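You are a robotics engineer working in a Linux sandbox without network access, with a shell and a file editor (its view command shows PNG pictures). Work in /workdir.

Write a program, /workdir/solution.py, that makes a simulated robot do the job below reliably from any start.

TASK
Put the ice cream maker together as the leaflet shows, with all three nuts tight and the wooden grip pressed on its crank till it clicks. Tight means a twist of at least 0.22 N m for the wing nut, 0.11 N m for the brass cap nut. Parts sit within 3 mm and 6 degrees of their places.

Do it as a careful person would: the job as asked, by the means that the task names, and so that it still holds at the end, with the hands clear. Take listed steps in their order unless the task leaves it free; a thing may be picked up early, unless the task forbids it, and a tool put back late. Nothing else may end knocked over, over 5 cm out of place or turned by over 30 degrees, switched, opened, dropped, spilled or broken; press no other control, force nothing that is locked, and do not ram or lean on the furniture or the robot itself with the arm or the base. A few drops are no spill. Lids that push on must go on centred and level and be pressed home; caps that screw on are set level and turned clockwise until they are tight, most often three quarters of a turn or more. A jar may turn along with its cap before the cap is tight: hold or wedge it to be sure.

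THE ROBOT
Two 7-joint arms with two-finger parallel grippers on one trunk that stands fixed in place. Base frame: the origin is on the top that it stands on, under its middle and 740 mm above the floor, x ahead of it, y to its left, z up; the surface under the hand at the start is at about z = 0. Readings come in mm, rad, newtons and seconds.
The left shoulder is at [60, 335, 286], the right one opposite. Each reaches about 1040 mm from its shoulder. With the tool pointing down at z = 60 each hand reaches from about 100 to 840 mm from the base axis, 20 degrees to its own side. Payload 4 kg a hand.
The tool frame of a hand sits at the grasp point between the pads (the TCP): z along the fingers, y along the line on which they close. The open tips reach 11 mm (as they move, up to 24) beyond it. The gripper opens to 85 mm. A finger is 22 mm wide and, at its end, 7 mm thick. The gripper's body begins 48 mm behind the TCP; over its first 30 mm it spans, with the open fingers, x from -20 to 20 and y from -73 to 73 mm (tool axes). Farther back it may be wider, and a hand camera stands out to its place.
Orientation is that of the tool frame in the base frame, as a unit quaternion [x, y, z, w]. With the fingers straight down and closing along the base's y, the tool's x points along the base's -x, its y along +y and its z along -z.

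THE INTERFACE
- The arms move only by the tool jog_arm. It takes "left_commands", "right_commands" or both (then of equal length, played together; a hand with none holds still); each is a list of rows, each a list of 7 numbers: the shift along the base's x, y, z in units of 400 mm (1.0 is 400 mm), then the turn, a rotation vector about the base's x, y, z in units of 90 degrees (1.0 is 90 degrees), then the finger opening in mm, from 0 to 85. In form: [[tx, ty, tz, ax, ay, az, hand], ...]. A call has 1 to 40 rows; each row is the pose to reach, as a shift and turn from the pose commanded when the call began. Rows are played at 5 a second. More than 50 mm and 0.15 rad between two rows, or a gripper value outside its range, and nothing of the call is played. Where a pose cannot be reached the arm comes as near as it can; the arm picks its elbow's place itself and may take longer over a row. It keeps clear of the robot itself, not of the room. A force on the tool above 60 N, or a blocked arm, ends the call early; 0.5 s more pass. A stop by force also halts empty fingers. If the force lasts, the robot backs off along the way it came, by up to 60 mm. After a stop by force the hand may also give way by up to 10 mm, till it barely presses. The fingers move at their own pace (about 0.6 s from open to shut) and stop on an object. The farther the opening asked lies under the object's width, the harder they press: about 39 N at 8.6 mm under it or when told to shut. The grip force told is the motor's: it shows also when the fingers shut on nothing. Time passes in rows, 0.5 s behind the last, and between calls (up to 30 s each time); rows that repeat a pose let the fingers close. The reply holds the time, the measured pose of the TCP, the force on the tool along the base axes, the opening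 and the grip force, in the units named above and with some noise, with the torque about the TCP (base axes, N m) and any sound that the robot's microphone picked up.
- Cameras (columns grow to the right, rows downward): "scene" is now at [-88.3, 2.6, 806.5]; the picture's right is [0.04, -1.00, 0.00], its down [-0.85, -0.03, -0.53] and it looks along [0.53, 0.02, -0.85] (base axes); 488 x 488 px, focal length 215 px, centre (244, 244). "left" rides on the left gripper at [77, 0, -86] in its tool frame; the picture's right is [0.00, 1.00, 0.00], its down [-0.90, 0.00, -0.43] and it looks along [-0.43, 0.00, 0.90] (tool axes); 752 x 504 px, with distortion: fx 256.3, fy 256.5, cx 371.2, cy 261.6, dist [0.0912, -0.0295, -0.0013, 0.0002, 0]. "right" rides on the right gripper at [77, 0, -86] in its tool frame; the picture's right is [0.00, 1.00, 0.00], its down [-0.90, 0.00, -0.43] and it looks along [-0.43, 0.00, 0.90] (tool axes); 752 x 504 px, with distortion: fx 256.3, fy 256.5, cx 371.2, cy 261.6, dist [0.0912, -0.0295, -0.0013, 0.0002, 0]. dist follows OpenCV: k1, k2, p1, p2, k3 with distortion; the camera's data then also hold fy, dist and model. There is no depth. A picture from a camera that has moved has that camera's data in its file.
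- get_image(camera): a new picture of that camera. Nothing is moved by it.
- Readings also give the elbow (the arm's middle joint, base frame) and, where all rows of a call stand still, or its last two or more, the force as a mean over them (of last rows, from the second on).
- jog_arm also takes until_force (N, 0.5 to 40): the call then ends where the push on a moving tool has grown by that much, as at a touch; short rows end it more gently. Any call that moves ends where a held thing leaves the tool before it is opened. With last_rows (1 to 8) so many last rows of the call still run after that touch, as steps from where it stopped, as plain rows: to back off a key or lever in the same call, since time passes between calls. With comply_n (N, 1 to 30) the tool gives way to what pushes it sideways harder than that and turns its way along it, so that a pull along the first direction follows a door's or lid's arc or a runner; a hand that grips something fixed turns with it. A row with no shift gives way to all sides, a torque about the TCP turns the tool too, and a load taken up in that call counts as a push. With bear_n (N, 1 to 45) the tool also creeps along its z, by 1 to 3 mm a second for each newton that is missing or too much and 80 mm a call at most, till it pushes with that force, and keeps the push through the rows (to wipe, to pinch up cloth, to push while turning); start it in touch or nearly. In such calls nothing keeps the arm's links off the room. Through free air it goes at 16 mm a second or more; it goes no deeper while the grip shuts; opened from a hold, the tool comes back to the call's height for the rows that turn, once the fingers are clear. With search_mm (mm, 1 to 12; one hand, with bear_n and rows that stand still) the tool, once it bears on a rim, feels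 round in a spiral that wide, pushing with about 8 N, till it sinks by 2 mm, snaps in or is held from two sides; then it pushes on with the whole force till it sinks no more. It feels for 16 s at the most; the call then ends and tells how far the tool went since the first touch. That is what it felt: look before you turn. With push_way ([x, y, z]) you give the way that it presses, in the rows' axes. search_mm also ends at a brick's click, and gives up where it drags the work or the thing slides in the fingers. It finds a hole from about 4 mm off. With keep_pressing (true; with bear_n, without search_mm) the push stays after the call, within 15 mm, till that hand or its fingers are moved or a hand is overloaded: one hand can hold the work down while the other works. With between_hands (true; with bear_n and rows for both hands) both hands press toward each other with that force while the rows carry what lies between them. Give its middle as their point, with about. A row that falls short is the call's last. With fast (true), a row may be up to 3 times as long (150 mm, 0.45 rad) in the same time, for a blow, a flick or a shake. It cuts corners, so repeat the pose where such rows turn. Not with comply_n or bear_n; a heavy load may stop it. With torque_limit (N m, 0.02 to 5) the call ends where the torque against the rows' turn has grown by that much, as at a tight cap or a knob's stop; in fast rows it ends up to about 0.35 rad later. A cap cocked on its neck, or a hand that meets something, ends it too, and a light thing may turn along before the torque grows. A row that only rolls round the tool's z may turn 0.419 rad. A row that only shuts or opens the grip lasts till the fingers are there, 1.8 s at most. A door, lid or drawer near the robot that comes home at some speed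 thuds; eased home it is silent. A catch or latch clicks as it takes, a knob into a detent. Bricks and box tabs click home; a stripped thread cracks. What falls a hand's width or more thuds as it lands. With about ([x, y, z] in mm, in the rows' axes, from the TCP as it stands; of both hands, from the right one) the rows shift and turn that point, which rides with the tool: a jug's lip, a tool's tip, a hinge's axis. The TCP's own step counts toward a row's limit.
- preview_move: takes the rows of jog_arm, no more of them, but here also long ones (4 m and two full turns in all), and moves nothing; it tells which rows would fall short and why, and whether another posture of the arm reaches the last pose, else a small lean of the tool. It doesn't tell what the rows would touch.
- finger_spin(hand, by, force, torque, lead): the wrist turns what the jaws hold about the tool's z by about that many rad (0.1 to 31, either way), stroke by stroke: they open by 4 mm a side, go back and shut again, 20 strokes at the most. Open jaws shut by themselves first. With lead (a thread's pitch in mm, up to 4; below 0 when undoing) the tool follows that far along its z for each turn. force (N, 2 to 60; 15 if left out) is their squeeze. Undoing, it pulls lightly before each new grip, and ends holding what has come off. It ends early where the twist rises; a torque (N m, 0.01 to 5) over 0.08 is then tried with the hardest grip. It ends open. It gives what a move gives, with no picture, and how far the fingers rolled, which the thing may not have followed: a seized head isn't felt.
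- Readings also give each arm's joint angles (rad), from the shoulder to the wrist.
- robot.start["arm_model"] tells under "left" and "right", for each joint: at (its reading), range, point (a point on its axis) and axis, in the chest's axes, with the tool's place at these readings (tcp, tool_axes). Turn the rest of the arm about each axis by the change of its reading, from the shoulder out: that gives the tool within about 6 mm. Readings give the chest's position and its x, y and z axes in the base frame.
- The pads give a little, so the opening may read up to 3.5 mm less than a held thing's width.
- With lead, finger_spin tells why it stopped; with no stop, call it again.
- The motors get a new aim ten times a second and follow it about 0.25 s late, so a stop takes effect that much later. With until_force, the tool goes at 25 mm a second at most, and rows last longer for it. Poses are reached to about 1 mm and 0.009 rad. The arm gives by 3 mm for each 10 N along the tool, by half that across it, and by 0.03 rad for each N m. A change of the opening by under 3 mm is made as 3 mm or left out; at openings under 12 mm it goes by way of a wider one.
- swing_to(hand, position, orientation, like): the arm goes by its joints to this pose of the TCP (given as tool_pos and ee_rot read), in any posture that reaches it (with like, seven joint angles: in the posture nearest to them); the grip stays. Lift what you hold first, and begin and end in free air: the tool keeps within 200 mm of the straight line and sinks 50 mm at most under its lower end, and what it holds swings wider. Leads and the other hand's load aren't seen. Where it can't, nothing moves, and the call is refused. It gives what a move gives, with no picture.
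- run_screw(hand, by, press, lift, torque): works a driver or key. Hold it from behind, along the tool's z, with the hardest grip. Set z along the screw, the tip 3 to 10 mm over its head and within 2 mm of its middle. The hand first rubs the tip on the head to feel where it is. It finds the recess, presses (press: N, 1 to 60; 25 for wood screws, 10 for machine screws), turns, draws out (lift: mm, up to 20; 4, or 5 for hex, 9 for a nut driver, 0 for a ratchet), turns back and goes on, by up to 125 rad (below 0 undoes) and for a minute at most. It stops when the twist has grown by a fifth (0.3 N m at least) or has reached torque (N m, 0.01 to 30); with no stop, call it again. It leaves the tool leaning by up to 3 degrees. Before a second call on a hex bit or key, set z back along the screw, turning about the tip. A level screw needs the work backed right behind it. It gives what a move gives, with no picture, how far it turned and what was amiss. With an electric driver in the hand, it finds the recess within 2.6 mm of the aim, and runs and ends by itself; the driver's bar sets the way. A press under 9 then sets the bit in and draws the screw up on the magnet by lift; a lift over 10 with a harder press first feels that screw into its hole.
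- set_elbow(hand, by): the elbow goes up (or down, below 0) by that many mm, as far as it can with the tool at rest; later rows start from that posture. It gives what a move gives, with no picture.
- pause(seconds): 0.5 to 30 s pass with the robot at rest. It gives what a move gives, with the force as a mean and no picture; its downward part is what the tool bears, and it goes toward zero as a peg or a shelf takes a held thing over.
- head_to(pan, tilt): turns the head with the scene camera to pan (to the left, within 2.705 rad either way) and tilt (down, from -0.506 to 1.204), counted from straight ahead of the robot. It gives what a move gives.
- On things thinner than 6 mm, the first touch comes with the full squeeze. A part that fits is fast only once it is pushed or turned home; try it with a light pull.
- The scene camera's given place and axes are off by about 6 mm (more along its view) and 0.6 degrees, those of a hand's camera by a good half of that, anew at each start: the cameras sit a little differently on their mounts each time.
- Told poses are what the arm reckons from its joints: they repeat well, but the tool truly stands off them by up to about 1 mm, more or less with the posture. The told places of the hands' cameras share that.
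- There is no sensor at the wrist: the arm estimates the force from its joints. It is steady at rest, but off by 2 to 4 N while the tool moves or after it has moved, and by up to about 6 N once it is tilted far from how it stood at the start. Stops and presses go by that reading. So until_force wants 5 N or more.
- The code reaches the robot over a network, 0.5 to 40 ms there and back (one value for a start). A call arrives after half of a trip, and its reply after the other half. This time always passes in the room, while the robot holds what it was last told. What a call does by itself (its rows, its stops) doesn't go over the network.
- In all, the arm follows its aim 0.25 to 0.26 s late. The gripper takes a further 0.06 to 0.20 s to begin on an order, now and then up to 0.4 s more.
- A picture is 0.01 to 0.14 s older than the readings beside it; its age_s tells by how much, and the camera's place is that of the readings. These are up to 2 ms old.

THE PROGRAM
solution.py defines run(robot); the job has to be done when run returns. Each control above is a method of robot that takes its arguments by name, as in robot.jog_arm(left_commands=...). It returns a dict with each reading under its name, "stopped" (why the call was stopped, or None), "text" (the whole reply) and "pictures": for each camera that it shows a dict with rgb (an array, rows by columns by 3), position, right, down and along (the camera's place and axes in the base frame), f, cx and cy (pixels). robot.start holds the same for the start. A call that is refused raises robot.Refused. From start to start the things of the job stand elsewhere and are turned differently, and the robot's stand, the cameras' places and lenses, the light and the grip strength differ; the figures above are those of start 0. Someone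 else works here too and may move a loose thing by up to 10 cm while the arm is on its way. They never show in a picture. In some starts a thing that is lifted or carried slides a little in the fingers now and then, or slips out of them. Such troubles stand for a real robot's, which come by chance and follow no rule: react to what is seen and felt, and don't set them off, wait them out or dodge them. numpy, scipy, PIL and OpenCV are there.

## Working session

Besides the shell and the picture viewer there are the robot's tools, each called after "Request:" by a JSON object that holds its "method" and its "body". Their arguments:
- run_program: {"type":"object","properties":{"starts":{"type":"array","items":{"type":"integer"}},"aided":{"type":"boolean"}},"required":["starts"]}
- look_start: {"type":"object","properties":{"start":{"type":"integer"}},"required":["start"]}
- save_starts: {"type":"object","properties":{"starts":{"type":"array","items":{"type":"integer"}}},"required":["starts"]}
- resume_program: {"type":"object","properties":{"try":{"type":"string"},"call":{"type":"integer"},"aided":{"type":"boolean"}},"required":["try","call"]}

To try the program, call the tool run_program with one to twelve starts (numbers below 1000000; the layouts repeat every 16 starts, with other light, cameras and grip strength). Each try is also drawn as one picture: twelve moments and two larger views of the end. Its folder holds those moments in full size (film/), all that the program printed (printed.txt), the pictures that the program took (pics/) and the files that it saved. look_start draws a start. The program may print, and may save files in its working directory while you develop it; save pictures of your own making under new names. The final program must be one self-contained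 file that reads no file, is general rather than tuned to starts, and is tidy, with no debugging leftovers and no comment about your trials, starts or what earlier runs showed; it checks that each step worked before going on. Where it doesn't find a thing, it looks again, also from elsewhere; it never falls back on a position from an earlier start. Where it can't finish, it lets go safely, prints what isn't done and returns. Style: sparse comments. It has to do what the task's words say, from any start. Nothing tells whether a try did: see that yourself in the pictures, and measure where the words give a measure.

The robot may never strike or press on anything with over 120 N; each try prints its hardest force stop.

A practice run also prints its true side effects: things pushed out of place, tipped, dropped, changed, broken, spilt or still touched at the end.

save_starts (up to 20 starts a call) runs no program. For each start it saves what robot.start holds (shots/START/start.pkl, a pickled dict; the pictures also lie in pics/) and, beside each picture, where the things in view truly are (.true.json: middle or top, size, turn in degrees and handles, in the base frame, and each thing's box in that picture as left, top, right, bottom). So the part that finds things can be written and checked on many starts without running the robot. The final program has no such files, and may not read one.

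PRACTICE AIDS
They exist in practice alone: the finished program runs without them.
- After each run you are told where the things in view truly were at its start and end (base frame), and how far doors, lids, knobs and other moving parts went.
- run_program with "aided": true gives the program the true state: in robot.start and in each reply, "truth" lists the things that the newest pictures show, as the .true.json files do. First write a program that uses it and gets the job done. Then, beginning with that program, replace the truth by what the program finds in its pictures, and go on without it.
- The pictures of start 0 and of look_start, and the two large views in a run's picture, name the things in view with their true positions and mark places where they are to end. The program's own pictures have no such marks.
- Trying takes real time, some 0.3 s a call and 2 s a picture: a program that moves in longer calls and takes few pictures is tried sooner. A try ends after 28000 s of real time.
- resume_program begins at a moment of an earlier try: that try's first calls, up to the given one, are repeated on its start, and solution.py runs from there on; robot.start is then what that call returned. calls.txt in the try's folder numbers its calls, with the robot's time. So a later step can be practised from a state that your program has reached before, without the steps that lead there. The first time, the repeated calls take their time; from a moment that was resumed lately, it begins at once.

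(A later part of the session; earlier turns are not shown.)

```bash
cd /workdir && cat src/f_find.py src/h_cell.py
```

```text
# ---------------------------------------------------------------- finding things

class Scan:
    """What several views show of a patch of the table, on level planes."""

    def __init__(self, views, low, high, step, known=(), table=None):
        self.views, self.step = views, step
        self.axes = [np.arange(low[i], high[i], step) for i in (0, 1)]
        self.places = grid(*self.axes, [0.0])
        self.size = (len(self.axes[0]), len(self.axes[1]))
        self.covers = [v.cover([*known, *([(v.gripper, v.tool)] if v.gripper else [])]) for v in views]
        for view, cover in zip(views, self.covers):
            cover[np.isfinite(view.robot_cover)] = 0
        self.allowed = np.ones(self.size, bool)
        if table is not None:
            self.allowed = (depth_within(table, self.places) > -25).reshape(self.size)
        self.layers = {}

    def layer(self, colour, z):
        """The share of the views in which each place at this height has the colour."""
        z = round(z / self.step / 1.5) * self.step * 1.5
        if (colour, z) not in self.layers:
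            X, total, weight = self.places + z * EZ, 0, 0.3
            for view, cover in zip(self.views, self.covers):
                free, uv = view.before(X, cover)
                w = (free * (600 / norm(X - view.eye)) ** 2).reshape(self.size)
                uv = uv.astype(np.float32).reshape(*self.size, 2)
                total, weight = total + w * cv2.remap(view.colour(colour), uv, None, cv2.INTER_LINEAR), weight + w
            self.layers[colour, z] = np.float32((total + 0.1) / weight)
        return self.layers[colour, z]

    def mean_at(self, colour, points):
        total = 0
        for x, y, z in points:
            shift = np.float32([[1, 0, -round(y / self.step)], [0, 1, -round(x / self.step)]])
            total += cv2.warpAffine(self.layer(colour, z), shift, self.size[::-1], flags=cv2.INTER_NEAREST)
        return total / len(points)

    def matches(self, kind, T, count):
        """The places at which the kind, turned like T, has its colours within it and not around it."""
        paint = kind.painted(T)
        score = np.average([self.mean_at(*item) for item in paint.items()], 0, list(map(len, paint.values())))
        ways, corners = ring(1, 0, 10), apply(T, kind.shape.points)
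        around = corners[(corners @ ways.T).argmax(0)] + (5 + 1.5 * self.step) * ways
        score = np.float32(score - 0.5 * self.mean_at(next(iter(paint)), around)) * self.allowed
        for _ in range(count):
            i, j = np.unravel_index(score.argmax(), self.size)
            yield score[i, j], shifted(T, [self.axes[0][i], self.axes[1][j], 0])
            cv2.circle(score, (int(j), int(i)), int(20 / self.step) + 2, 0, -1)


def depth_within(polygon, X):
    """How far the points lie within a convex polygon, given by the equations of its sides."""
    return -(X[..., :2] @ polygon[:, :2].T + polygon[:, 2]).max(-1)


def find_table(views):
    scan = Scan(views, (-300, -900), (1100, 800), 10)
    green = cv2.morphologyEx(np.uint8(scan.layer("table", 0) > 0.55), cv2.MORPH_OPEN, np.ones((3, 3)))
    _, labels, stats, _ = cv2.connectedComponentsWithStats(green)
    top = (stats[labels, cv2.CC_STAT_AREA] > 100) & (green > 0)
    if not top.any():
        raise Trouble("the table is not to be seen")
    corners = cv2.boxPoints(cv2.minAreaRect(np.float32(scan.places[top.ravel(), :2])))
    return ConvexHull(corners).equations


def colour_fit(kind, T, views, others=()):
    """The share of the kind's painted points that have their colours in the pictures."""
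    values = [0.0]
    for view in views:
        for colour, X in kind.painted(T).items():
            values += list(sample(view.colour(colour), view.project(X[view.shows(X, others)])))
    return float(np.sum(values) / (len(values) - 0.5))


def likeness(kind, T, views, others=()):
    """From 0 to 1: how well the pictures show such a thing at this pose."""
    return support(kind.shape, T, views, others) * np.sqrt(colour_fit(kind, T, views, others))


def best_views(kind, T, views, others=(), count=3):
    X = apply(T, kind.skin[::len(kind.skin) // 20])
    worth = np.array([v.shows(X, others).mean() / norm(X.mean(0) - v.eye) for v in views])
    return [views[k] for k in np.argsort(-worth)[:count] if worth[k] > 0.35 * worth.max()]


def lying_near(kind, T):
    """A prior for a thing that rests about at this pose."""
    if kind.floor == 0:
        return near(T, np.array([30, 30, 0.3]), np.array([0.002, 0.002, 0.3]))
    return near(T, np.array([15, 15, 5.0]), np.array([0.12, 0.12, 0.3]))


def fitted(kind, T, views, others=()):
    T = refine(kind.shape, T, views, lying_near(kind, T), others)
    for shape, U in others if kind.radius < 35 else ():
        X = apply(inverse(U) @ T, np.r_[kind.skin, [kind.shape.solids[0].mean(0)]])
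        if shape.meets(X, np.full(len(X), -3.0)):
            return 0.0, T
    trust = min(snugness(kind.shape, T, views, others) / kind.snug, 1) if kind.snug else 1
    return trust * likeness(kind, T, views, others), T


def pinpoint(kind, T, views, others=()):
    """Corrects the place and heading of a thing whose height and tilt are known."""
    return refine(kind.shape, T, views, near(T, np.array([5, 5, 0.2]), np.array([0.004, 0.004, 0.1])), others)


def rivals(kind, T, views, others):
    """Fits that are easily mistaken for this one: turned about, and shifted lengthwise."""
    views = best_views(kind, T, views, others)
    lengthwise = T[:3, np.ptp(kind.shape.points, axis=0).argmax()] * [1, 1, 0]
    shifts = np.outer(np.linspace(-0.4, 0.4, 101) * kind.radius, lengthwise)
    starts = turned(T, np.pi * EZ, apply(T, kind.shape.middle)), slide(kind.shape, T, views, shifts, others)[1]
    return [fitted(kind, start, views, others) for start in starts]


def stubby_fit(kind, starts, views, others):
    """The best fit of a thing whose outline is much the same however it lies."""
    ranked = []
    for T in starts:
        some = best_views(kind, T, views, others)
        score, T = fitted(kind, T, some, others)
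        ranked.append((score * snugness(kind.shape, T, some, others), score, T))
    return max(ranked, key=lambda item: item[0])[1:]


def varied(kind, guesses, each, places):
    """The first guesses, which hold a pose second; of a small thing, so many from each of several places."""
    if kind.radius > 35:
        return guesses[:each]
    kept, middles = [], []
    for guess in guesses:
        middle = apply(guess[1], kind.shape.middle)
        if len(kept) < each * places and sum(norm(middle - other) < 30 for other in middles) < each:
            kept.append(guess)
            middles.append(middle)
    return kept


def search(kind, scan, others=(), enough=0.5):
    """The pose at which the scan shows such a thing best, with its likeness."""
    best = (0.0, None)
    turn_step = np.clip(14 / kind.radius, 6 * DEG, 24 * DEG)
    for rests in kind.rests:
        turns = [kind.resting(upward, yaw, kind.floor) for upward in rests for yaw in kind.yaws(upward, turn_step)]
        count = max(3 if kind.radius < 60 else 1, 10 // len(turns))
        guesses = [found for T in turns for found in scan.matches(kind, T, count)]
        guesses.sort(key=lambda guess: -guess[0])
        slid = []
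        for score, T in varied(kind, guesses, 90 if 35 < kind.radius < 60 else 36, 3):
            views = best_views(kind, T, scan.views, others)
            if score > max(0.12, 0.55 * guesses[0][0]) and views:
                edges, T = slide(kind.shape, T, views, spread(2 * scan.step, scan.step / 2), others)
                slid.append((edges * np.sqrt(score), T, views))
        slid.sort(key=lambda item: -item[0])
        if kind.radius < 18 and slid:
            return stubby_fit(kind, [T for _, T, _ in slid[:len(turns) + 3]], scan.views, others)
        fits = [fitted(kind, T, views, others) for _, T, views in varied(kind, slid, 6, 2)]
        best = max([best, *fits], key=lambda fit: fit[0])
        if best[1] is not None:
            best = max(best, *rivals(kind, best[1], scan.views, others), key=lambda fit: fit[0])
        if best[0] > enough:
            break
    return best


# ---------------------------------------------------------------- keeping track of things

SURVEY = {"right": [(400, -200, 0.3, -10), (610, -220, 0.6, -3)],
          "left": [(560, 80, 0.7, -10), (330, 150, 0.7, -10), (220, 120, 3.0, -10)]}
UNSEEN = Shape([box(-200, 1100, -900, 900, 0, 270)])
SEEN, PLAIN = 0.5, 0.72


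class Thing:
    """T is its pose while it lies about or sits in the machine, and None while it is held or lost."""

    def __init__(self, kind):
        self.kind, self.T, self.built_in = kind, None, False
        self.failed_grasps, self.false_places = [], []

    @property
    def middle(self):
        return apply(self.T, self.kind.shape.middle)


class Cell:
    """The robot and what it knows of the table."""

    def __init__(self, robot):
        self.robot, self.reply, self.sounds = robot, robot.start, ""
        self.hands = [Hand(self, side) for side in HANDS]
        self.table, self.calibrated = None, False
        self.survey_turns = itertools.cycle((0, 1.3, -0.6, 0.6, -1.3))
        self.things = [Thing(kind) for kind in (
            pail_kind, leaflet_kind, can_kind, lid_kind, frame_kind, *board_kinds, crank_kind, dasher_kind,
            cap_kind, grip_kind, wing_kind, wing_kind)]
        (self.pail, self.leaflet, self.can, self.lid, self.frame, *self.boards, self.crank, self.dasher,
         self.cap, self.grip) = self.things[:-2]
        self.wing_nuts = self.things[-2:]

    def about(self, *without):
        return [t for t in self.things if t.T is not None and t not in without]

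    def obstacles(self, *without):
        found = [(t.kind.bulk, t.T) for t in self.about(*without)] + [(STAND, np.eye(4))]
        return found + [(UNSEEN, np.eye(4))] * (self.pail.T is None or self.leaflet.T is None)

    def occluders(self, *without):
        found = [(t.kind.bulk, t.T) for t in self.about(*without, *self.boards)]
        return found + [(h.held.kind.shape, h.part) for h in self.hands if h.held not in (None, *without)]

    def shift(self, thing, T):
        """Notes a new pose; what is built in goes along with the pail."""
        if thing.T is not None:
            T = thing.kind.twin(T, thing.T)
            for part in self.about() if thing is self.pail else ():
                if part.built_in:
                    part.T = T @ inverse(thing.T) @ part.T
        thing.T = T

    def seek(self, thing, views, around=None):
        """Searches the views for the thing, all over the table or near a place."""
        kind = thing.kind
        step = 8 if kind.radius > 150 else 4 if around is None or kind.radius > 45 else 2.5
        low, high = (-60, -800), (980, 620)
        if around is not None:
            low, high = around[:2] - 130 - kind.radius, around[:2] + 130 + kind.radius
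        inside = [t for t in self.things if t.built_in and thing is self.pail]
        known = [(Shape(t.kind.shape.solids[1:]) if t in self.boards and thing not in self.boards else t.kind.shape, t.T)
                 for t in self.about(thing, *inside)]
        others = self.occluders(thing, *inside)
        scan = Scan(views, low, high, step, known, self.table)
        for place in thing.false_places if around is None else ():
            scan.allowed &= (norm((scan.places - place)[:, :2]) > 35).reshape(scan.size)
        score, T = search(kind, scan, others)
        if thing.T is not None:
            same = fitted(kind, thing.T, best_views(kind, thing.T, views, others), others)
            score, T = same if same[0] + 0.15 * (around is None) > score else (score, T)
        if score < 0.45 and (score < 0.3 or support(kind.shape, T, views, others) < 0.65):
            return 0.0
        self.shift(thing, T)
        return score

    def seek_boards(self, views):
        """The boards differ only in their rests: the better match of the two is taken first."""
        found = []
        for board in self.boards:
            found.append((self.seek(board, views), board.T))
            board.T = None
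        first = int(found[1][0] > found[0][0])
        self.boards[first].T = found[first][1]
        self.seek(self.boards[1 - first], views)

    def overview(self, turn_by):
        """Pictures of the whole table from both hands and from the head."""
        views = []
        for hand in self.hands[::-1]:
            hand.other.park()
            hand.jaws(85)
            own = []
            for x, y, yaw, lean in SURVEY[hand.side]:
                if any(hand.reach(tool_down([x, y, z], yaw + turn_by, lean * DEG)) for z in (335, 365)):
                    own.append(hand.look())
            hand.park()
            own.append(hand.look())
            views += own if self.calibrated else hand.calibrate(own)
        self.calibrated = True
        self.reply = self.robot.head_to(pan=0.0, tilt=1.05)
        picture = self.robot.get_image(camera="scene")["pictures"]["scene"]
        robot = [(STAND, np.eye(4))] + [hand.as_obstacle() for hand in self.hands]
        scene = View(picture, told_camera(picture), robot=robot)
        scene.tint = table_tint([scene])
        return views, scene

    def survey(self, wanted):
        """Finds all that lies about, and looks again from elsewhere while a wanted thing is missing."""
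        for turn_by in itertools.islice(self.survey_turns, 3):
            views, scene = self.overview(turn_by)
            if self.table is None:
                self.table = find_table([*views, scene])
            for thing in self.things:
                if thing.T is not None and not thing.built_in and not self.follow(thing, views):
                    self.seek(thing, views)
                elif thing in self.boards and all(board.T is None for board in self.boards):
                    self.seek_boards([*views, scene])
                elif thing.T is None:
                    self.seek(thing, [*views, scene] if thing.kind.radius > 150 else views)
            missing = [t for t in wanted if t.T is None]
            if not missing:
                return views
            missing[0].false_places.clear()
        raise Trouble(f"the {missing[0].kind.name} is not to be found")

    def follow(self, thing, views):
        """Corrects the thing's pose if the views show it about where it was."""
        kind = thing.kind
        others = self.occluders(thing)
        views = best_views(kind, thing.T, views, others)
        if not views:
            return False
        T = slide(kind.shape, thing.T, views, spread(8, 1.5), others)[1]
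        score, T = max((fitted(kind, start, views, others) for start in (thing.T, T)), key=lambda fit: fit[0])
        if score > SEEN:
            self.shift(thing, T)
            return True
        return False

    def floors(self, X, inset=0.0):
        """The height of the table, board or rest under each point."""
        heights = np.zeros(len(X))
        for board in set(self.about()) & set(self.boards):
            local = apply(inverse(board.T), X)[:, :2]
            for low, high in board.kind.shape.bounds[1:]:
                over = np.all((local > low[:2] + inset) & (local < high[:2] - inset), 1)
                heights = np.maximum(heights, over * high[2])
        return heights

    def settle(self, thing, views):
        """Refits the thing as it would rest on what is under it."""
        kind, T, others = thing.kind, thing.T, self.occluders(thing)
        rests = [(T[:3, :3] @ kind.likes(rest, T[2, :3]), 0.025 * rank)
                 for rank, some in enumerate(kind.rests) for rest in some]
        starts = [(turned(T, unit(np.cross(rest, EZ)) * between(rest, EZ), thing.middle), handicap)
                  for rest, handicap in rests if between(rest, EZ) < 600 * DEG / kind.radius]
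        sight = thing.middle - views[-1].eye
        fits = [(0.0, T)]
        for (start, handicap), floor in itertools.product(
                [*starts, (T, 0.03)], np.unique(self.floors(apply(T, kind.skin)))):
            drop = floor - kind.lowest(start)
            if abs(drop) < 9:
                fit = pinpoint(kind, shifted(start, sight * drop / sight[2]), views, others)
                fit = up(fit, floor - kind.lowest(fit))
                X = apply(fit, kind.skin)
                sunk = np.max(self.floors(X, 4) - X[:, 2]) > 2.5
                fits.append((likeness(kind, fit, views, others) - handicap - 0.15 * sunk, fit))
        self.shift(thing, max(fits, key=lambda fit: fit[0])[1])

    def notice(self, view, *without):
        """Catches up with loose things that are in plain view and no longer where they were."""
        for thing in self.about(*without, self.leaflet, *self.boards):
            if thing.built_in or norm(thing.middle - view.eye) > 400:
                continue
            others = self.occluders(thing)
            plain = view.shows(apply(thing.T, thing.kind.skin[::4]), others).mean() > 0.75
            if plain and likeness(thing.kind, thing.T, [view], others) < 0.2 and not self.follow(thing, [view]):
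                self.seek(thing, [view], thing.middle)

    def viewpoints(self, thing):
        """Poses from which a hand camera sees the thing, with their hands, the best first."""
        X = apply(thing.T, thing.kind.skin[::len(thing.kind.skin) // 30])
        distance = 140 + 1.3 * thing.kind.radius
        options = []
        empty = [hand for hand in self.hands if hand.held is None]
        for hand, yaw, lean, far in itertools.product(empty, np.arange(12) * 30 * DEG, (-10, 10, 30), (1, 1.5)):
            T = tool_down(0, yaw, lean * DEG)
            camera = T @ hand.mount
            T = shifted(T, thing.middle - apply(camera, far * distance * unit([0, -0.18, 1])))
            cost = hand.arm.postures(T, np.array([-0.5, 0, 0.5]))[1]
            if len(cost):
                eye = apply(T, hand.mount[:3, 3])
                hidden = np.any([shape.hides(apply(inverse(U), X), apply(inverse(U), eye))
                                 for shape, U in [(STAND, np.eye(4)), *self.occluders(thing)]], 0).mean()
                options.append((cost[0] + 6 * hidden + 2 * far + gap(T, hand.tool)[0] / 600, hand, T))
        return [option[1:] for option in sorted(options, key=lambda option: option[0])]

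    def look_at(self, thing, views=()):
        """A close view of the thing from a direction that the given views do not have."""
        for hand, T in self.viewpoints(thing):
            sight = thing.middle - apply(T, hand.mount[:3, 3])
            if all(between(sight, thing.middle - v.eye) > 25 * DEG for v in views):
                if is_clear(*carried(hand_balls(84) + [0, 0, 0, 12], T), self.obstacles()):
                    hand.other.park()
                    if hand.reach(T):
                        hand.jaws(85)
                        return hand.look()
        if len(views) > 1:
            return self.look_at(thing, views[1:])
        raise Trouble(f"no place from which to see the {thing.kind.name}")

    def study(self, thing, views):
        """Takes the thing's pose from the newest close views; gives those that still hold."""
        kind, newest = thing.kind, views[-1:]
        self.notice(newest[0], thing)
        for some in (views[-3:], newest):
            if (self.follow(thing, some) if kind.radius > 45 else self.seek(thing, some, thing.middle)):
                self.settle(thing, some)
                if support(kind.shape, thing.T, newest, self.occluders(thing)) > SEEN:
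                    return some
        if not self.seek(thing, newest, thing.middle):
            return []
        self.settle(thing, newest)
        return newest

    def examine(self, thing):
        """Looks closely from two sides; gives the views."""
        views, taken = [], []
        for _ in range(6):
            if thing.T is None:
                self.survey([thing])
            taken.append(self.look_at(thing, taken[-3:]))
            views = self.study(thing, views + taken[-1:])
            if len(views) > 1:
                return views
            if not views and thing is not self.pail:
                thing.false_places.append(thing.middle)
                thing.T = None
            elif not views:
                self.survey([thing])
        raise Trouble(f"the {thing.kind.name} is not to be made out")
```

```bash
cd /workdir && cat src/i_plan.py src/j_carry.py
```

```text
# ---------------------------------------------------------------- choosing grasps

BULGES = np.r_[np.concatenate(WRIST), box(-30, 30, -45, 45, -100, -58), box(-14, 14, -50, 50, -38, -22)]
BULGES = BULGES[ConvexHull(BULGES).vertices]


class Access(NamedTuple):
    """How a hand gets to a grasp: with open fingers from behind, with the thing from above."""
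    cost: float
    tool: np.ndarray
    opening: float
    lift: np.ndarray
    behind: np.ndarray
    above: np.ndarray


class Plan(NamedTuple):
    """One carry: to the part's seat if goals is None, else to one of the goals on the table."""
    cost: float
    hand: Hand
    grasp: np.ndarray
    pinch: Pinch
    goals: object


def awkwardness(hand, kind, poses, grasps, widths):
    """A quick estimate of the cost of each grasp (columns) with the thing at each pose (rows)."""
    R = poses[:, :3, :3].transpose(0, 2, 1)
    places, pointing = grasps[:, :3, 3] @ R + poses[:, None, :3, 3], grasps[:, :3, 2] @ R
    upward = np.einsum("pi,gij->pgj", poses[:, 2, :3], grasps[:, :3, :3])
    tips = (places[..., 2] + tip_reach(widths) * upward[..., 2] - 11 * np.abs(upward[..., 0])
            - (widths / 2 + 7.5) * np.abs(upward[..., 1]))
    possible = (upward[..., 2] < 0.05) & (np.abs(upward[..., 1]) < 0.6) & (tips > kind.lowest(poses)[:, None] + 0.85)
    upward, places, pointing = upward[possible], places[possible], pointing[possible]
    lowest = places[:, 2] + (upward @ BULGES.T).min(1)
    cost = np.full(possible.shape, np.inf)
    cost[possible] = np.where(lowest > 7, hand.arm.strain(places, pointing), np.inf) + (
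        (np.arccos(np.clip(-upward[:, 2], -1, 1)) / 0.9) ** 2 + (upward[:, 1] / 0.3) ** 2
        + np.maximum(20 - lowest, 0) / 8)
    return cost


def ranked(costs, count):
    """The indices of the lowest finite costs."""
    order = np.argsort(costs, None)[:count]
    return zip(*np.unravel_index(order[np.isfinite(costs.flat[order])], costs.shape))


class Planner(Cell):
    """Chooses how to take a part and where to put it down on the way."""

    def access(self, hand, thing, T, grasp, width, rise=None):
        """The way to the grasp with the thing at T: lying about, or in its seat if rise is given."""
        kind, tool = thing.kind, T @ grasp
        obstacles = self.obstacles(thing)
        if not is_clear(*carried(hand_balls(round(width)), tool), obstacles):
            return None
        way = [back(tool, share * STAND_OFF) for share in (0, 0.15, 0.4, 0.7, 1)]
        loose, cost = self.obstacles(thing, *self.boards), np.inf
        for play, handicap in ((20, 0.0), (12, 0.7), (7, 3.0)):
            balls = carried(hand_balls(round(width + play)), way)
            if handicap < cost and is_clear(*balls, obstacles + [(kind.bulk, T)] * (hand.held is not thing)):
                for margin, price in ((2, 1.6), (7, 0.6)):
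                    sunk = [(board.kind.shape, up(board.T, -margin)) for board in self.boards if board.T is not None]
                    handicap += price * (not is_clear(*balls, loose + sunk, margin))
                if handicap < cost:
                    cost, opening = handicap, round(width + play)
        if np.isinf(cost):
            return None
        lift = (rise or 50) * EZ
        if rise is None:
            load = np.r_[hand_balls(round(width)), kind.balls_at(inverse(grasp))]
            for aside in (0 * EZ, *ring(20, 0, 8), None):
                if aside is None:
                    cost += 5
                elif is_clear(*carried(load, [shifted(tool, k * (lift + aside)) for k in (0.3, 0.6, 1)]), loose):
                    lift = lift + aside
                    break
        found = hand.posture_for(tool, obstacles, ([way[-1]], [shifted(tool, lift)]))
        if found is None:
            return None
        return Access(cost + 0.5 * hand.arm.cost(np.array(found)).max(), tool, opening, lift, *found[1:])

    def spot_costs(self, thing, X):
        """How far these places fall short of being level, roomy and within easy reach."""
        floors, reach = self.floors(X), min(thing.kind.radius, 60) + 12
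        room = depth_within(self.table, X) - thing.kind.radius
        cost = np.where(room > 40, 2 * np.maximum(1 - room / 140, 0) ** 2, np.inf)
        cost += np.min([((norm(X - hand.arm.shoulder) - 580) / 200) ** 2 for hand in self.hands], 0)
        for aside in ring(0.7 * reach + 8, 0, 12):
            cost[self.floors(X + aside) != floors] = np.inf
        for shape, T in self.obstacles(thing):
            skin = apply(T, np.concatenate(shape.skins))
            skin = skin[skin[:, 2] > (9.5 if shape.solids[0] is SLAB else 0)]
            room = cKDTree(skin[:, :2]).query(X[:, :2])[0] - reach
            cost += np.where(room > 10, 3 * np.maximum(1 - room / (50 + min(skin[:, 2].max(), 150)), 0) ** 2, np.inf)
        return cost

    def free_spots(self, thing, count=5):
        """Good places for the thing, as points on the table or on a board, with their costs."""
        X = grid(np.arange(200.0, 720, 15), np.arange(-420.0, 520, 15), [0])
        X[:, 2] = self.floors(X)
        cost, spots = self.spot_costs(thing, X), []
        while len(spots) < count and np.isfinite(cost.min()):
            spots.append((X[cost.argmin()], cost.min()))
            cost[norm(X - spots[-1][0]) < 90] = np.inf
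        return spots

    def stopovers(self, thing, T, share=1.0, more=()):
        """Poses to let go of the thing in, those it then comes to rest in, and their costs.

        Upright ones come first, then ones lying about like T. The hand turns it only that share of the way.
        """
        kind, now = thing.kind, T[2, :3]
        lying = [rest for rest in sum(kind.rests, []) if abs(rest[2]) < 0.1]
        side = kind.nearest(lying, now) if lying else now
        turns = [(side, EZ)] * (kind is not dasher_kind)
        if lying and (now[2] < 0.9 or abs(kind.rests[0][0][2]) < 0.1):
            turns.append((now, side))
        spots, balls = self.free_spots(thing), kind.balls_at(np.eye(4), 10)
        for start, end in turns + [(way, way) for way in more]:
            found = []
            for (spot, cost), yaw in itertools.product(spots, np.arange(24) * 15 * DEG):
                poses = [shifted(kind.resting(way, yaw, spot[2]), spot * [1, 1, 0])
                         for way in (unit(start + share * (end - start)), end)]
                if is_clear(*carried(balls, up(poses[1], 13)), self.obstacles(thing)):
                    found.append((*poses, cost))
            if found:
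                yield [np.array(column) for column in zip(*found)]

    def within_grasp(self, thing, T):
        grasps, pinches = thing.kind.grasps
        widths = np.array([pinch.width for pinch in pinches])
        costs = np.array([awkwardness(hand, thing.kind, T[None], grasps, widths)[0] for hand in self.hands])
        return any(self.access(self.hands[h], thing, T, grasps[k], widths[k]) for h, k in ranked(costs, 8))

    def push_plan(self, thing):
        """How shut fingers can push the thing into the open: hand, posture to come from, start and end."""
        kind, obstacles, fingers = thing.kind, self.obstacles(thing), hand_balls(0)
        shifts = np.concatenate([ring(length, 0, 16) for length in (40, 70, 110, 170)])
        costs = self.spot_costs(thing, thing.middle + shifts) + norm(shifts) / 50
        for k, in ranked(costs, 64):
            costs[k] += 8 * (not self.within_grasp(thing, shifted(thing.T, shifts[k])))
        for shift in (shifts[k] for k, in ranked(costs, 64)):
            if not is_clear(*carried(kind.balls_at(up(thing.T, 1), -1), along_line(np.eye(4), pose(shift), 8)), obstacles):
                continue
            for lean, yaw, height in itertools.product((0, 20, -20, 40, -40), (2, 6, 0, 4, 1, 3, 5, 7), (2, 10.5)):
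                T = tool_down(thing.middle, heading(shift) + yaw * np.pi / 4, lean * DEG)
                T = shifted(T, -tip_reach(0) * T[:3, 2] * [1, 1, 0])
                T = up(T, max(kind.lowest(thing.T), 0) + height - np.min(apply(T, fingers[:, :3])[:, 2] - fingers[:, 3]))
                starts = (shifted(T, -unit(shift) * far) for far in np.arange(0, kind.radius + 30, 4))
                start = next((U for U in starts if is_clear(*carried(fingers, U), [(kind.bulk, thing.T)], 4)), T)
                end, behind = shifted(start, shift + 5 * unit(shift)), back(start, STAND_OFF)
                way = [*along_line(start, behind, 15), *along_line(start, end, 10)]
                if start is T or not is_clear(*carried(fingers + [0, 0, 0, 1], [start, *way]), obstacles):
                    continue
                for hand in sorted(self.hands, key=lambda hand: norm(thing.middle - hand.arm.shoulder)):
                    found = hand.posture_for(start, obstacles, ([behind], [end, back(end, STAND_OFF)]))
                    if found:
                        return hand, found[1], start, end
        return None

    def seats(self, thing):
        """The poses in the machine that are open to the part."""
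        poses = self.pail.T @ SEATS[thing.kind].places
        for other in self.about(thing):
            if other.kind is thing.kind and other.built_in:
                poses = poses[norm(poses[:, :3, 3] - other.T[:3, 3]) > 50]
        return poses

    def plan(self, thing, regrasp_cost, aside=False):
        """The first carry of the cheapest way from where the thing lies to its seat, or None.

        With aside it is one that ends on the table. What cannot be turned right over is tipped and let fall.
        """
        if thing.kind.folds == 0 and abs(thing.T[2, 2]) < 0.98:
            thing.T = thing.T @ upright(0, heading(thing.T[2, :3]) - np.pi / 2)
        shares = (1, 0.67, 0.4) if thing.T[2, 2] < 0.5 else (1,)
        return next(filter(None, (self.cheapest(thing, regrasp_cost, aside, share) for share in shares)), None)

    def cheapest(self, thing, regrasp_cost, aside, share):
        seat, (grasps, pinches) = SEATS[thing.kind], thing.kind.grasps
        own, widths = np.array([(pinch.cost, pinch.width) for pinch in pinches]).T
        allowed = np.array([seat.allows(grasp, pinch) for grasp, pinch in zip(grasps, pinches)])

        def estimate(poses):
            return np.array([awkwardness(hand, thing.kind, poses, grasps, widths) for hand in self.hands])

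        # By hand, goal and grasp: the cost from setting the thing down there on, and from taking it up there on.
        goals = rests = self.seats(thing)
        onward, seats = estimate(goals) + np.where(allowed, 0, np.inf), len(goals)
        again = np.zeros_like(onward)
        for poses, ends, costs in self.stopovers(thing, thing.T, share):
            there = estimate(poses)
            taken = (there if share == 1 else estimate(ends)) + own + onward.min(1, keepdims=True)
            rest = taken.min((0, 2)) + 0.5 * costs + regrasp_cost
            onward, again = np.hstack([onward, there + rest[:, None]]), np.hstack([again, taken])
            goals, rests = np.r_[goals, poses], np.r_[rests, ends]
        onward[:, :seats * aside] = np.inf

        @functools.cache
        def retaking(j):
            """What taking it up again at this goal costs beyond the estimate."""
            for h, k in ranked(again[:, j], 8):
                way = self.access(self.hands[h], thing, rests[j], grasps[k], widths[k])
                if way:
                    return way.cost + again[h, j, k] - again[:, j].min()
            return np.inf

        first = estimate(thing.T[None])[:, 0] + own
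        for hand, grasp in thing.failed_grasps:
            first[self.hands.index(hand)] += 1.2 * (np.sum(grasps[:, :3, :3] * grasp[:3, :3], (1, 2)) > 2.85)
        best = Plan(np.inf, None, None, None, None)
        for h, k in ranked(first + onward.min(1), 500):
            if first[h, k] + onward[h, :, k].min() + 0.6 > best.cost:
                break
            hand = self.hands[h]
            pick = self.access(hand, thing, thing.T, grasps[k], widths[k])
            order = [j for j, in ranked(onward[h, :, k], 40)] if pick else []
            for j in order:
                cost = first[h, k] + pick.cost + onward[h, j, k]
                if cost + 0.3 > best.cost:
                    break
                put = self.access(hand, thing, goals[j], grasps[k], widths[k], seat.rise if j < seats else None)
                cost += np.inf if put is None else put.cost + (0 if j < seats else retaking(j))
                if cost < best.cost:
                    spots = None if j < seats else goals[[j, *[i for i in order if i >= seats]]]
                    best = Plan(cost, hand, grasps[k], pinches[k], spots)
        return best if best.hand else None


# ---------------------------------------------------------------- taking and carrying parts

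def fit_in_fingers(shape, T, view, pinch, place, variance, swing):
    """Fits a held thing, which can slide, swing and roll between the pads; gives support and pose.

    The pinch is expected at place in the tool frame, with that variance.
    """
    hold = inverse(view.tool) @ T
    ways, scale = axes(EY, hold[:3, 2] + 1e-3 * EZ), np.linalg.inv(np.linalg.cholesky(variance))

    def prior(U):
        H = inverse(view.tool) @ U
        return np.r_[scale @ (apply(H, pinch.point) - place),
                     rotvec_of(H @ inverse(hold)) @ ways / [swing / 2, 0.02, swing]]

    T = refine(shape, T, [view], prior)
    return support(shape, T, [view]), T


class Carrier(Planner):
    """Takes parts, checks how they sit in the fingers, and puts them down."""

    def pick(self, thing, plan, views):
        """Takes the thing and lifts it; tells whether it is in the fingers."""
        kind, hand, grasp, pinch = thing.kind, plan.hand, plan.grasp, plan.pinch
        way = self.access(hand, thing, thing.T, grasp, pinch.width)
        hand.other.park()
        hand.jaws(way.opening)
        hand.travel(way.behind)
        for _ in range(3):
            hand.jaws(way.opening)
            view, others = hand.look(), self.occluders(thing)
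            self.notice(view, thing)
            if support(kind.shape, pinpoint(kind, thing.T, [view], others), [view], others) < PLAIN:
                views = self.study(thing, [*views, view])
            if not views:
                return False
            thing.T = pinpoint(kind, thing.T, [view], others)
            way = self.access(hand, thing, thing.T, grasp, pinch.width)
            far, angle = gap(back(way.tool, STAND_OFF), hand.tool) if way else (np.inf, 0)
            if far > 30 or angle > 0.3:
                return False
            if far < 7 and way.opening == hand.opening:
                break
            hand.move(back(way.tool, STAND_OFF))
        hand.move(back(way.tool, 25), within=1.5)
        hand.release_opening = way.opening
        touched = not self.close_in(hand, thing, view) or hand.line(thing.T @ grasp, step=3, rest=2, until_force=8)
        if not touched:
            hand.jaws(0)
        if touched or not pinch.width - 4.5 < max(hand.width, 0.1) < pinch.width + 3 or hand.width < 1:
            self.let_go(hand)
            return False
        hold = inverse(hand.tool) @ thing.T
        across = hold[:3, :3] @ pinch.way
        hold = turned(hold, np.cross(across, EY * np.sign(across[1])), apply(hold, pinch.point))
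        hand.held, hand.hold, hand.pinch = thing, shifted(hold, -apply(hold, pinch.point) * EY), pinch
        thing.T = None
        hand.line(shifted(hand.tool, way.lift), step=12)
        self.check_hold(hand)
        return True

    def close_in(self, hand, thing, before):
        """A last look at a small thing, for far out the arm's own reckoning of height is a little off."""
        kind, T, others = thing.kind, thing.T, self.occluders(thing)
        if kind.radius > 60:
            return True
        view = hand.look()
        free = refine(kind.shape, T, [before, view], near(T, np.array([5, 5, 2]), np.array([0.004, 0.004, 0.1])), others)
        thing.T = pinpoint(kind, free if free[2, 3] < T[2, 3] else T, [view], others)
        return support(kind.shape, thing.T, [view], others) > 0.7 * support(kind.shape, T, [before], others)

    def let_go(self, hand):
        if hand.held is not None:
            hand.held.T, hand.held = hand.part, None
        hand.withdraw(hand.release_opening)

    def feel_hold(self, hand):
        if hand.width < max(1, hand.pinch.width - 8):
            name, hand.held = hand.held.kind.name, None
            raise Trouble(f"the {name} slipped out of the fingers")

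    def check_hold(self, hand):
        """Measures how the part sits in the fingers; gives the picture."""
        view = hand.look()
        kind, pinch = hand.held.kind, hand.pinch
        self.feel_hold(hand)
        T, place = view.tool @ hand.hold, apply(hand.hold, pinch.point)
        firm, steady = np.diag([1.0, 0.25, 0.02]), min(kind.radius / 1000, 0.05)
        shifts = grid(np.arange(-10, 10.1), [0], np.arange(-8, 14.1)) @ view.tool[:3, :3].T
        angles = np.arange(-0.7, 0.7, np.clip(3 / kind.radius, 2 * DEG, 4 * DEG))
        fits = []
        for roll in (0, 0.15, -0.15, 0.3, -0.3) if kind.folds else (0,):
            starts = [turned(T @ upright(0, roll), angle * view.tool[:3, 1], apply(T, pinch.point)) for angle in angles]
            slid = sorted((slide(kind.shape, start, [view], shifts) for start in starts), key=lambda item: -item[0])
            for _, start in slid[:4]:
                there = apply(inverse(view.tool) @ start, pinch.point)
                fits.append(fit_in_fingers(kind.shape, start, view, pinch, there, np.diag([16, 0.25, 16]), 0.4))
            score, free = max(fits, key=lambda item: item[0])
            if score > 0.82:
                break
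        # A shift along the line of sight hardly shows: likeliest is none, then a slide down or out of the fingers.
        downward = view.tool[2, :3] * [1, 0, 1]
        sliding = firm / 3 + 16 * (np.outer(downward, downward) + np.outer(EZ, EZ))
        unturned = shifted(T, apply(free, pinch.point) - apply(T, pinch.point))
        for start, variance, bonus in ((T, firm, 0.09), (unturned, sliding, 0.05), (free, sliding, 0.02)):
            score, fit = fit_in_fingers(kind.shape, start, view, pinch, place, variance, steady)
            if start is not T or norm(apply(fit, pinch.point) - apply(T, pinch.point)) < 1.4:
                fits.append((score + bonus, fit))
        score, fit = max(fits, key=lambda item: item[0])
        hand.hold, hand.sure = inverse(view.tool) @ kind.twin(fit, T), score > 0.67
        return view

    def bring(self, hand, goals, rise=None):
        """Carries the held thing to above the handiest of the goals; gives that goal."""
        grasp = inverse(hand.hold)
        costs = awkwardness(hand, hand.held.kind, goals, grasp[None], np.array([hand.pinch.width]))[:, 0]
        costs = np.minimum(costs, 30) + (rise is None) * np.arange(len(goals)) ** 0.2
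        best = (np.inf, None, None)
        for j in np.argsort(costs):
            if costs[j] >= best[0]:
                break
            way = self.access(hand, hand.held, goals[j], grasp, hand.pinch.width, rise)
            if way and costs[j] + way.cost < best[0]:
                best = (costs[j] + way.cost, goals[j], way)
        if best[1] is None:
            raise Trouble(f"no way to bring the {hand.held.kind.name} there")
        hand.release_opening = best[2].opening
        hand.travel(best[2].above)
        return best[1]

    def set_down(self, hand, goals):
        def clearing(goal):
            """The goal, raised where the finger tips would stand out below the part."""
            X, radius = carried(hand_balls(round(hand.pinch.width)), goal @ inverse(hand.hold))
            return up(goal, np.clip(hand.held.kind.lowest(goal) + 0.05 - np.min(X[..., 2] - radius), 0, 15))

        goal = self.bring(hand, np.array([clearing(goal) for goal in goals]))
        self.check_hold(hand)
        tool = goal @ inverse(hand.hold)
        hand.move(up(tool, 45))
        if not hand.line(up(tool, 10), step=5, until_force=8):
            hand.line(up(tool, -0.8), step=1.5, rest=2, until_force=6)
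        self.let_go(hand)

    def make_room(self, thing, moved):
        """Pushes the thing into the open, or else carries off a neighbour that has not been moved yet."""
        push = self.push_plan(thing)
        if push:
            hand, posture, start, end = push
            hand.other.park()
            hand.jaws(0)
            hand.travel(posture)
            hand.move(back(start, 25), within=1.5)
            if not hand.line(start, step=3, until_force=8):
                hand.line(end, step=4, until_force=10)
                thing.T = shifted(thing.T, (hand.tool - start)[:3, 3] * [0.85, 0.85, 0])
            hand.line(shifted(hand.tool, 5 * unit((start - end)[:3, 3])), step=5)
            hand.withdraw(0)
            return
        beside = [t for t in self.about(thing, *moved) if t.kind in SEATS and not t.built_in
                  and norm(t.middle - thing.middle) < t.kind.radius + thing.kind.radius + 70]
        if not beside:
            raise Trouble(f"no way to take hold of the {thing.kind.name}")
        moved.append(min(beside, key=lambda t: norm(t.middle - thing.middle)))
        self.fetch(moved[-1], [thing, *moved])

    def fetch(self, thing, moved=None):
        """Gets the part into a hand, held so that it can go to its seat.

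        When room is being made, moved lists the parts concerned, and this one only goes to a free spot.
        """
        aside, moved = moved is not None, moved or []
        for attempt in range(8):
            views = self.examine(thing)
            plan = self.plan(thing, 3 + 0.5 * attempt, aside)
            if plan is None:
                self.make_room(thing, moved)
                continue
            thing.failed_grasps.append((plan.hand, plan.grasp))
            if self.pick(thing, plan, views):
                if plan.goals is not None:
                    self.set_down(plan.hand, plan.goals)
                    thing.failed_grasps.pop()
                if plan.goals is None or aside:
                    return plan.hand
        raise Trouble(f"the {thing.kind.name} is not to be had")
```

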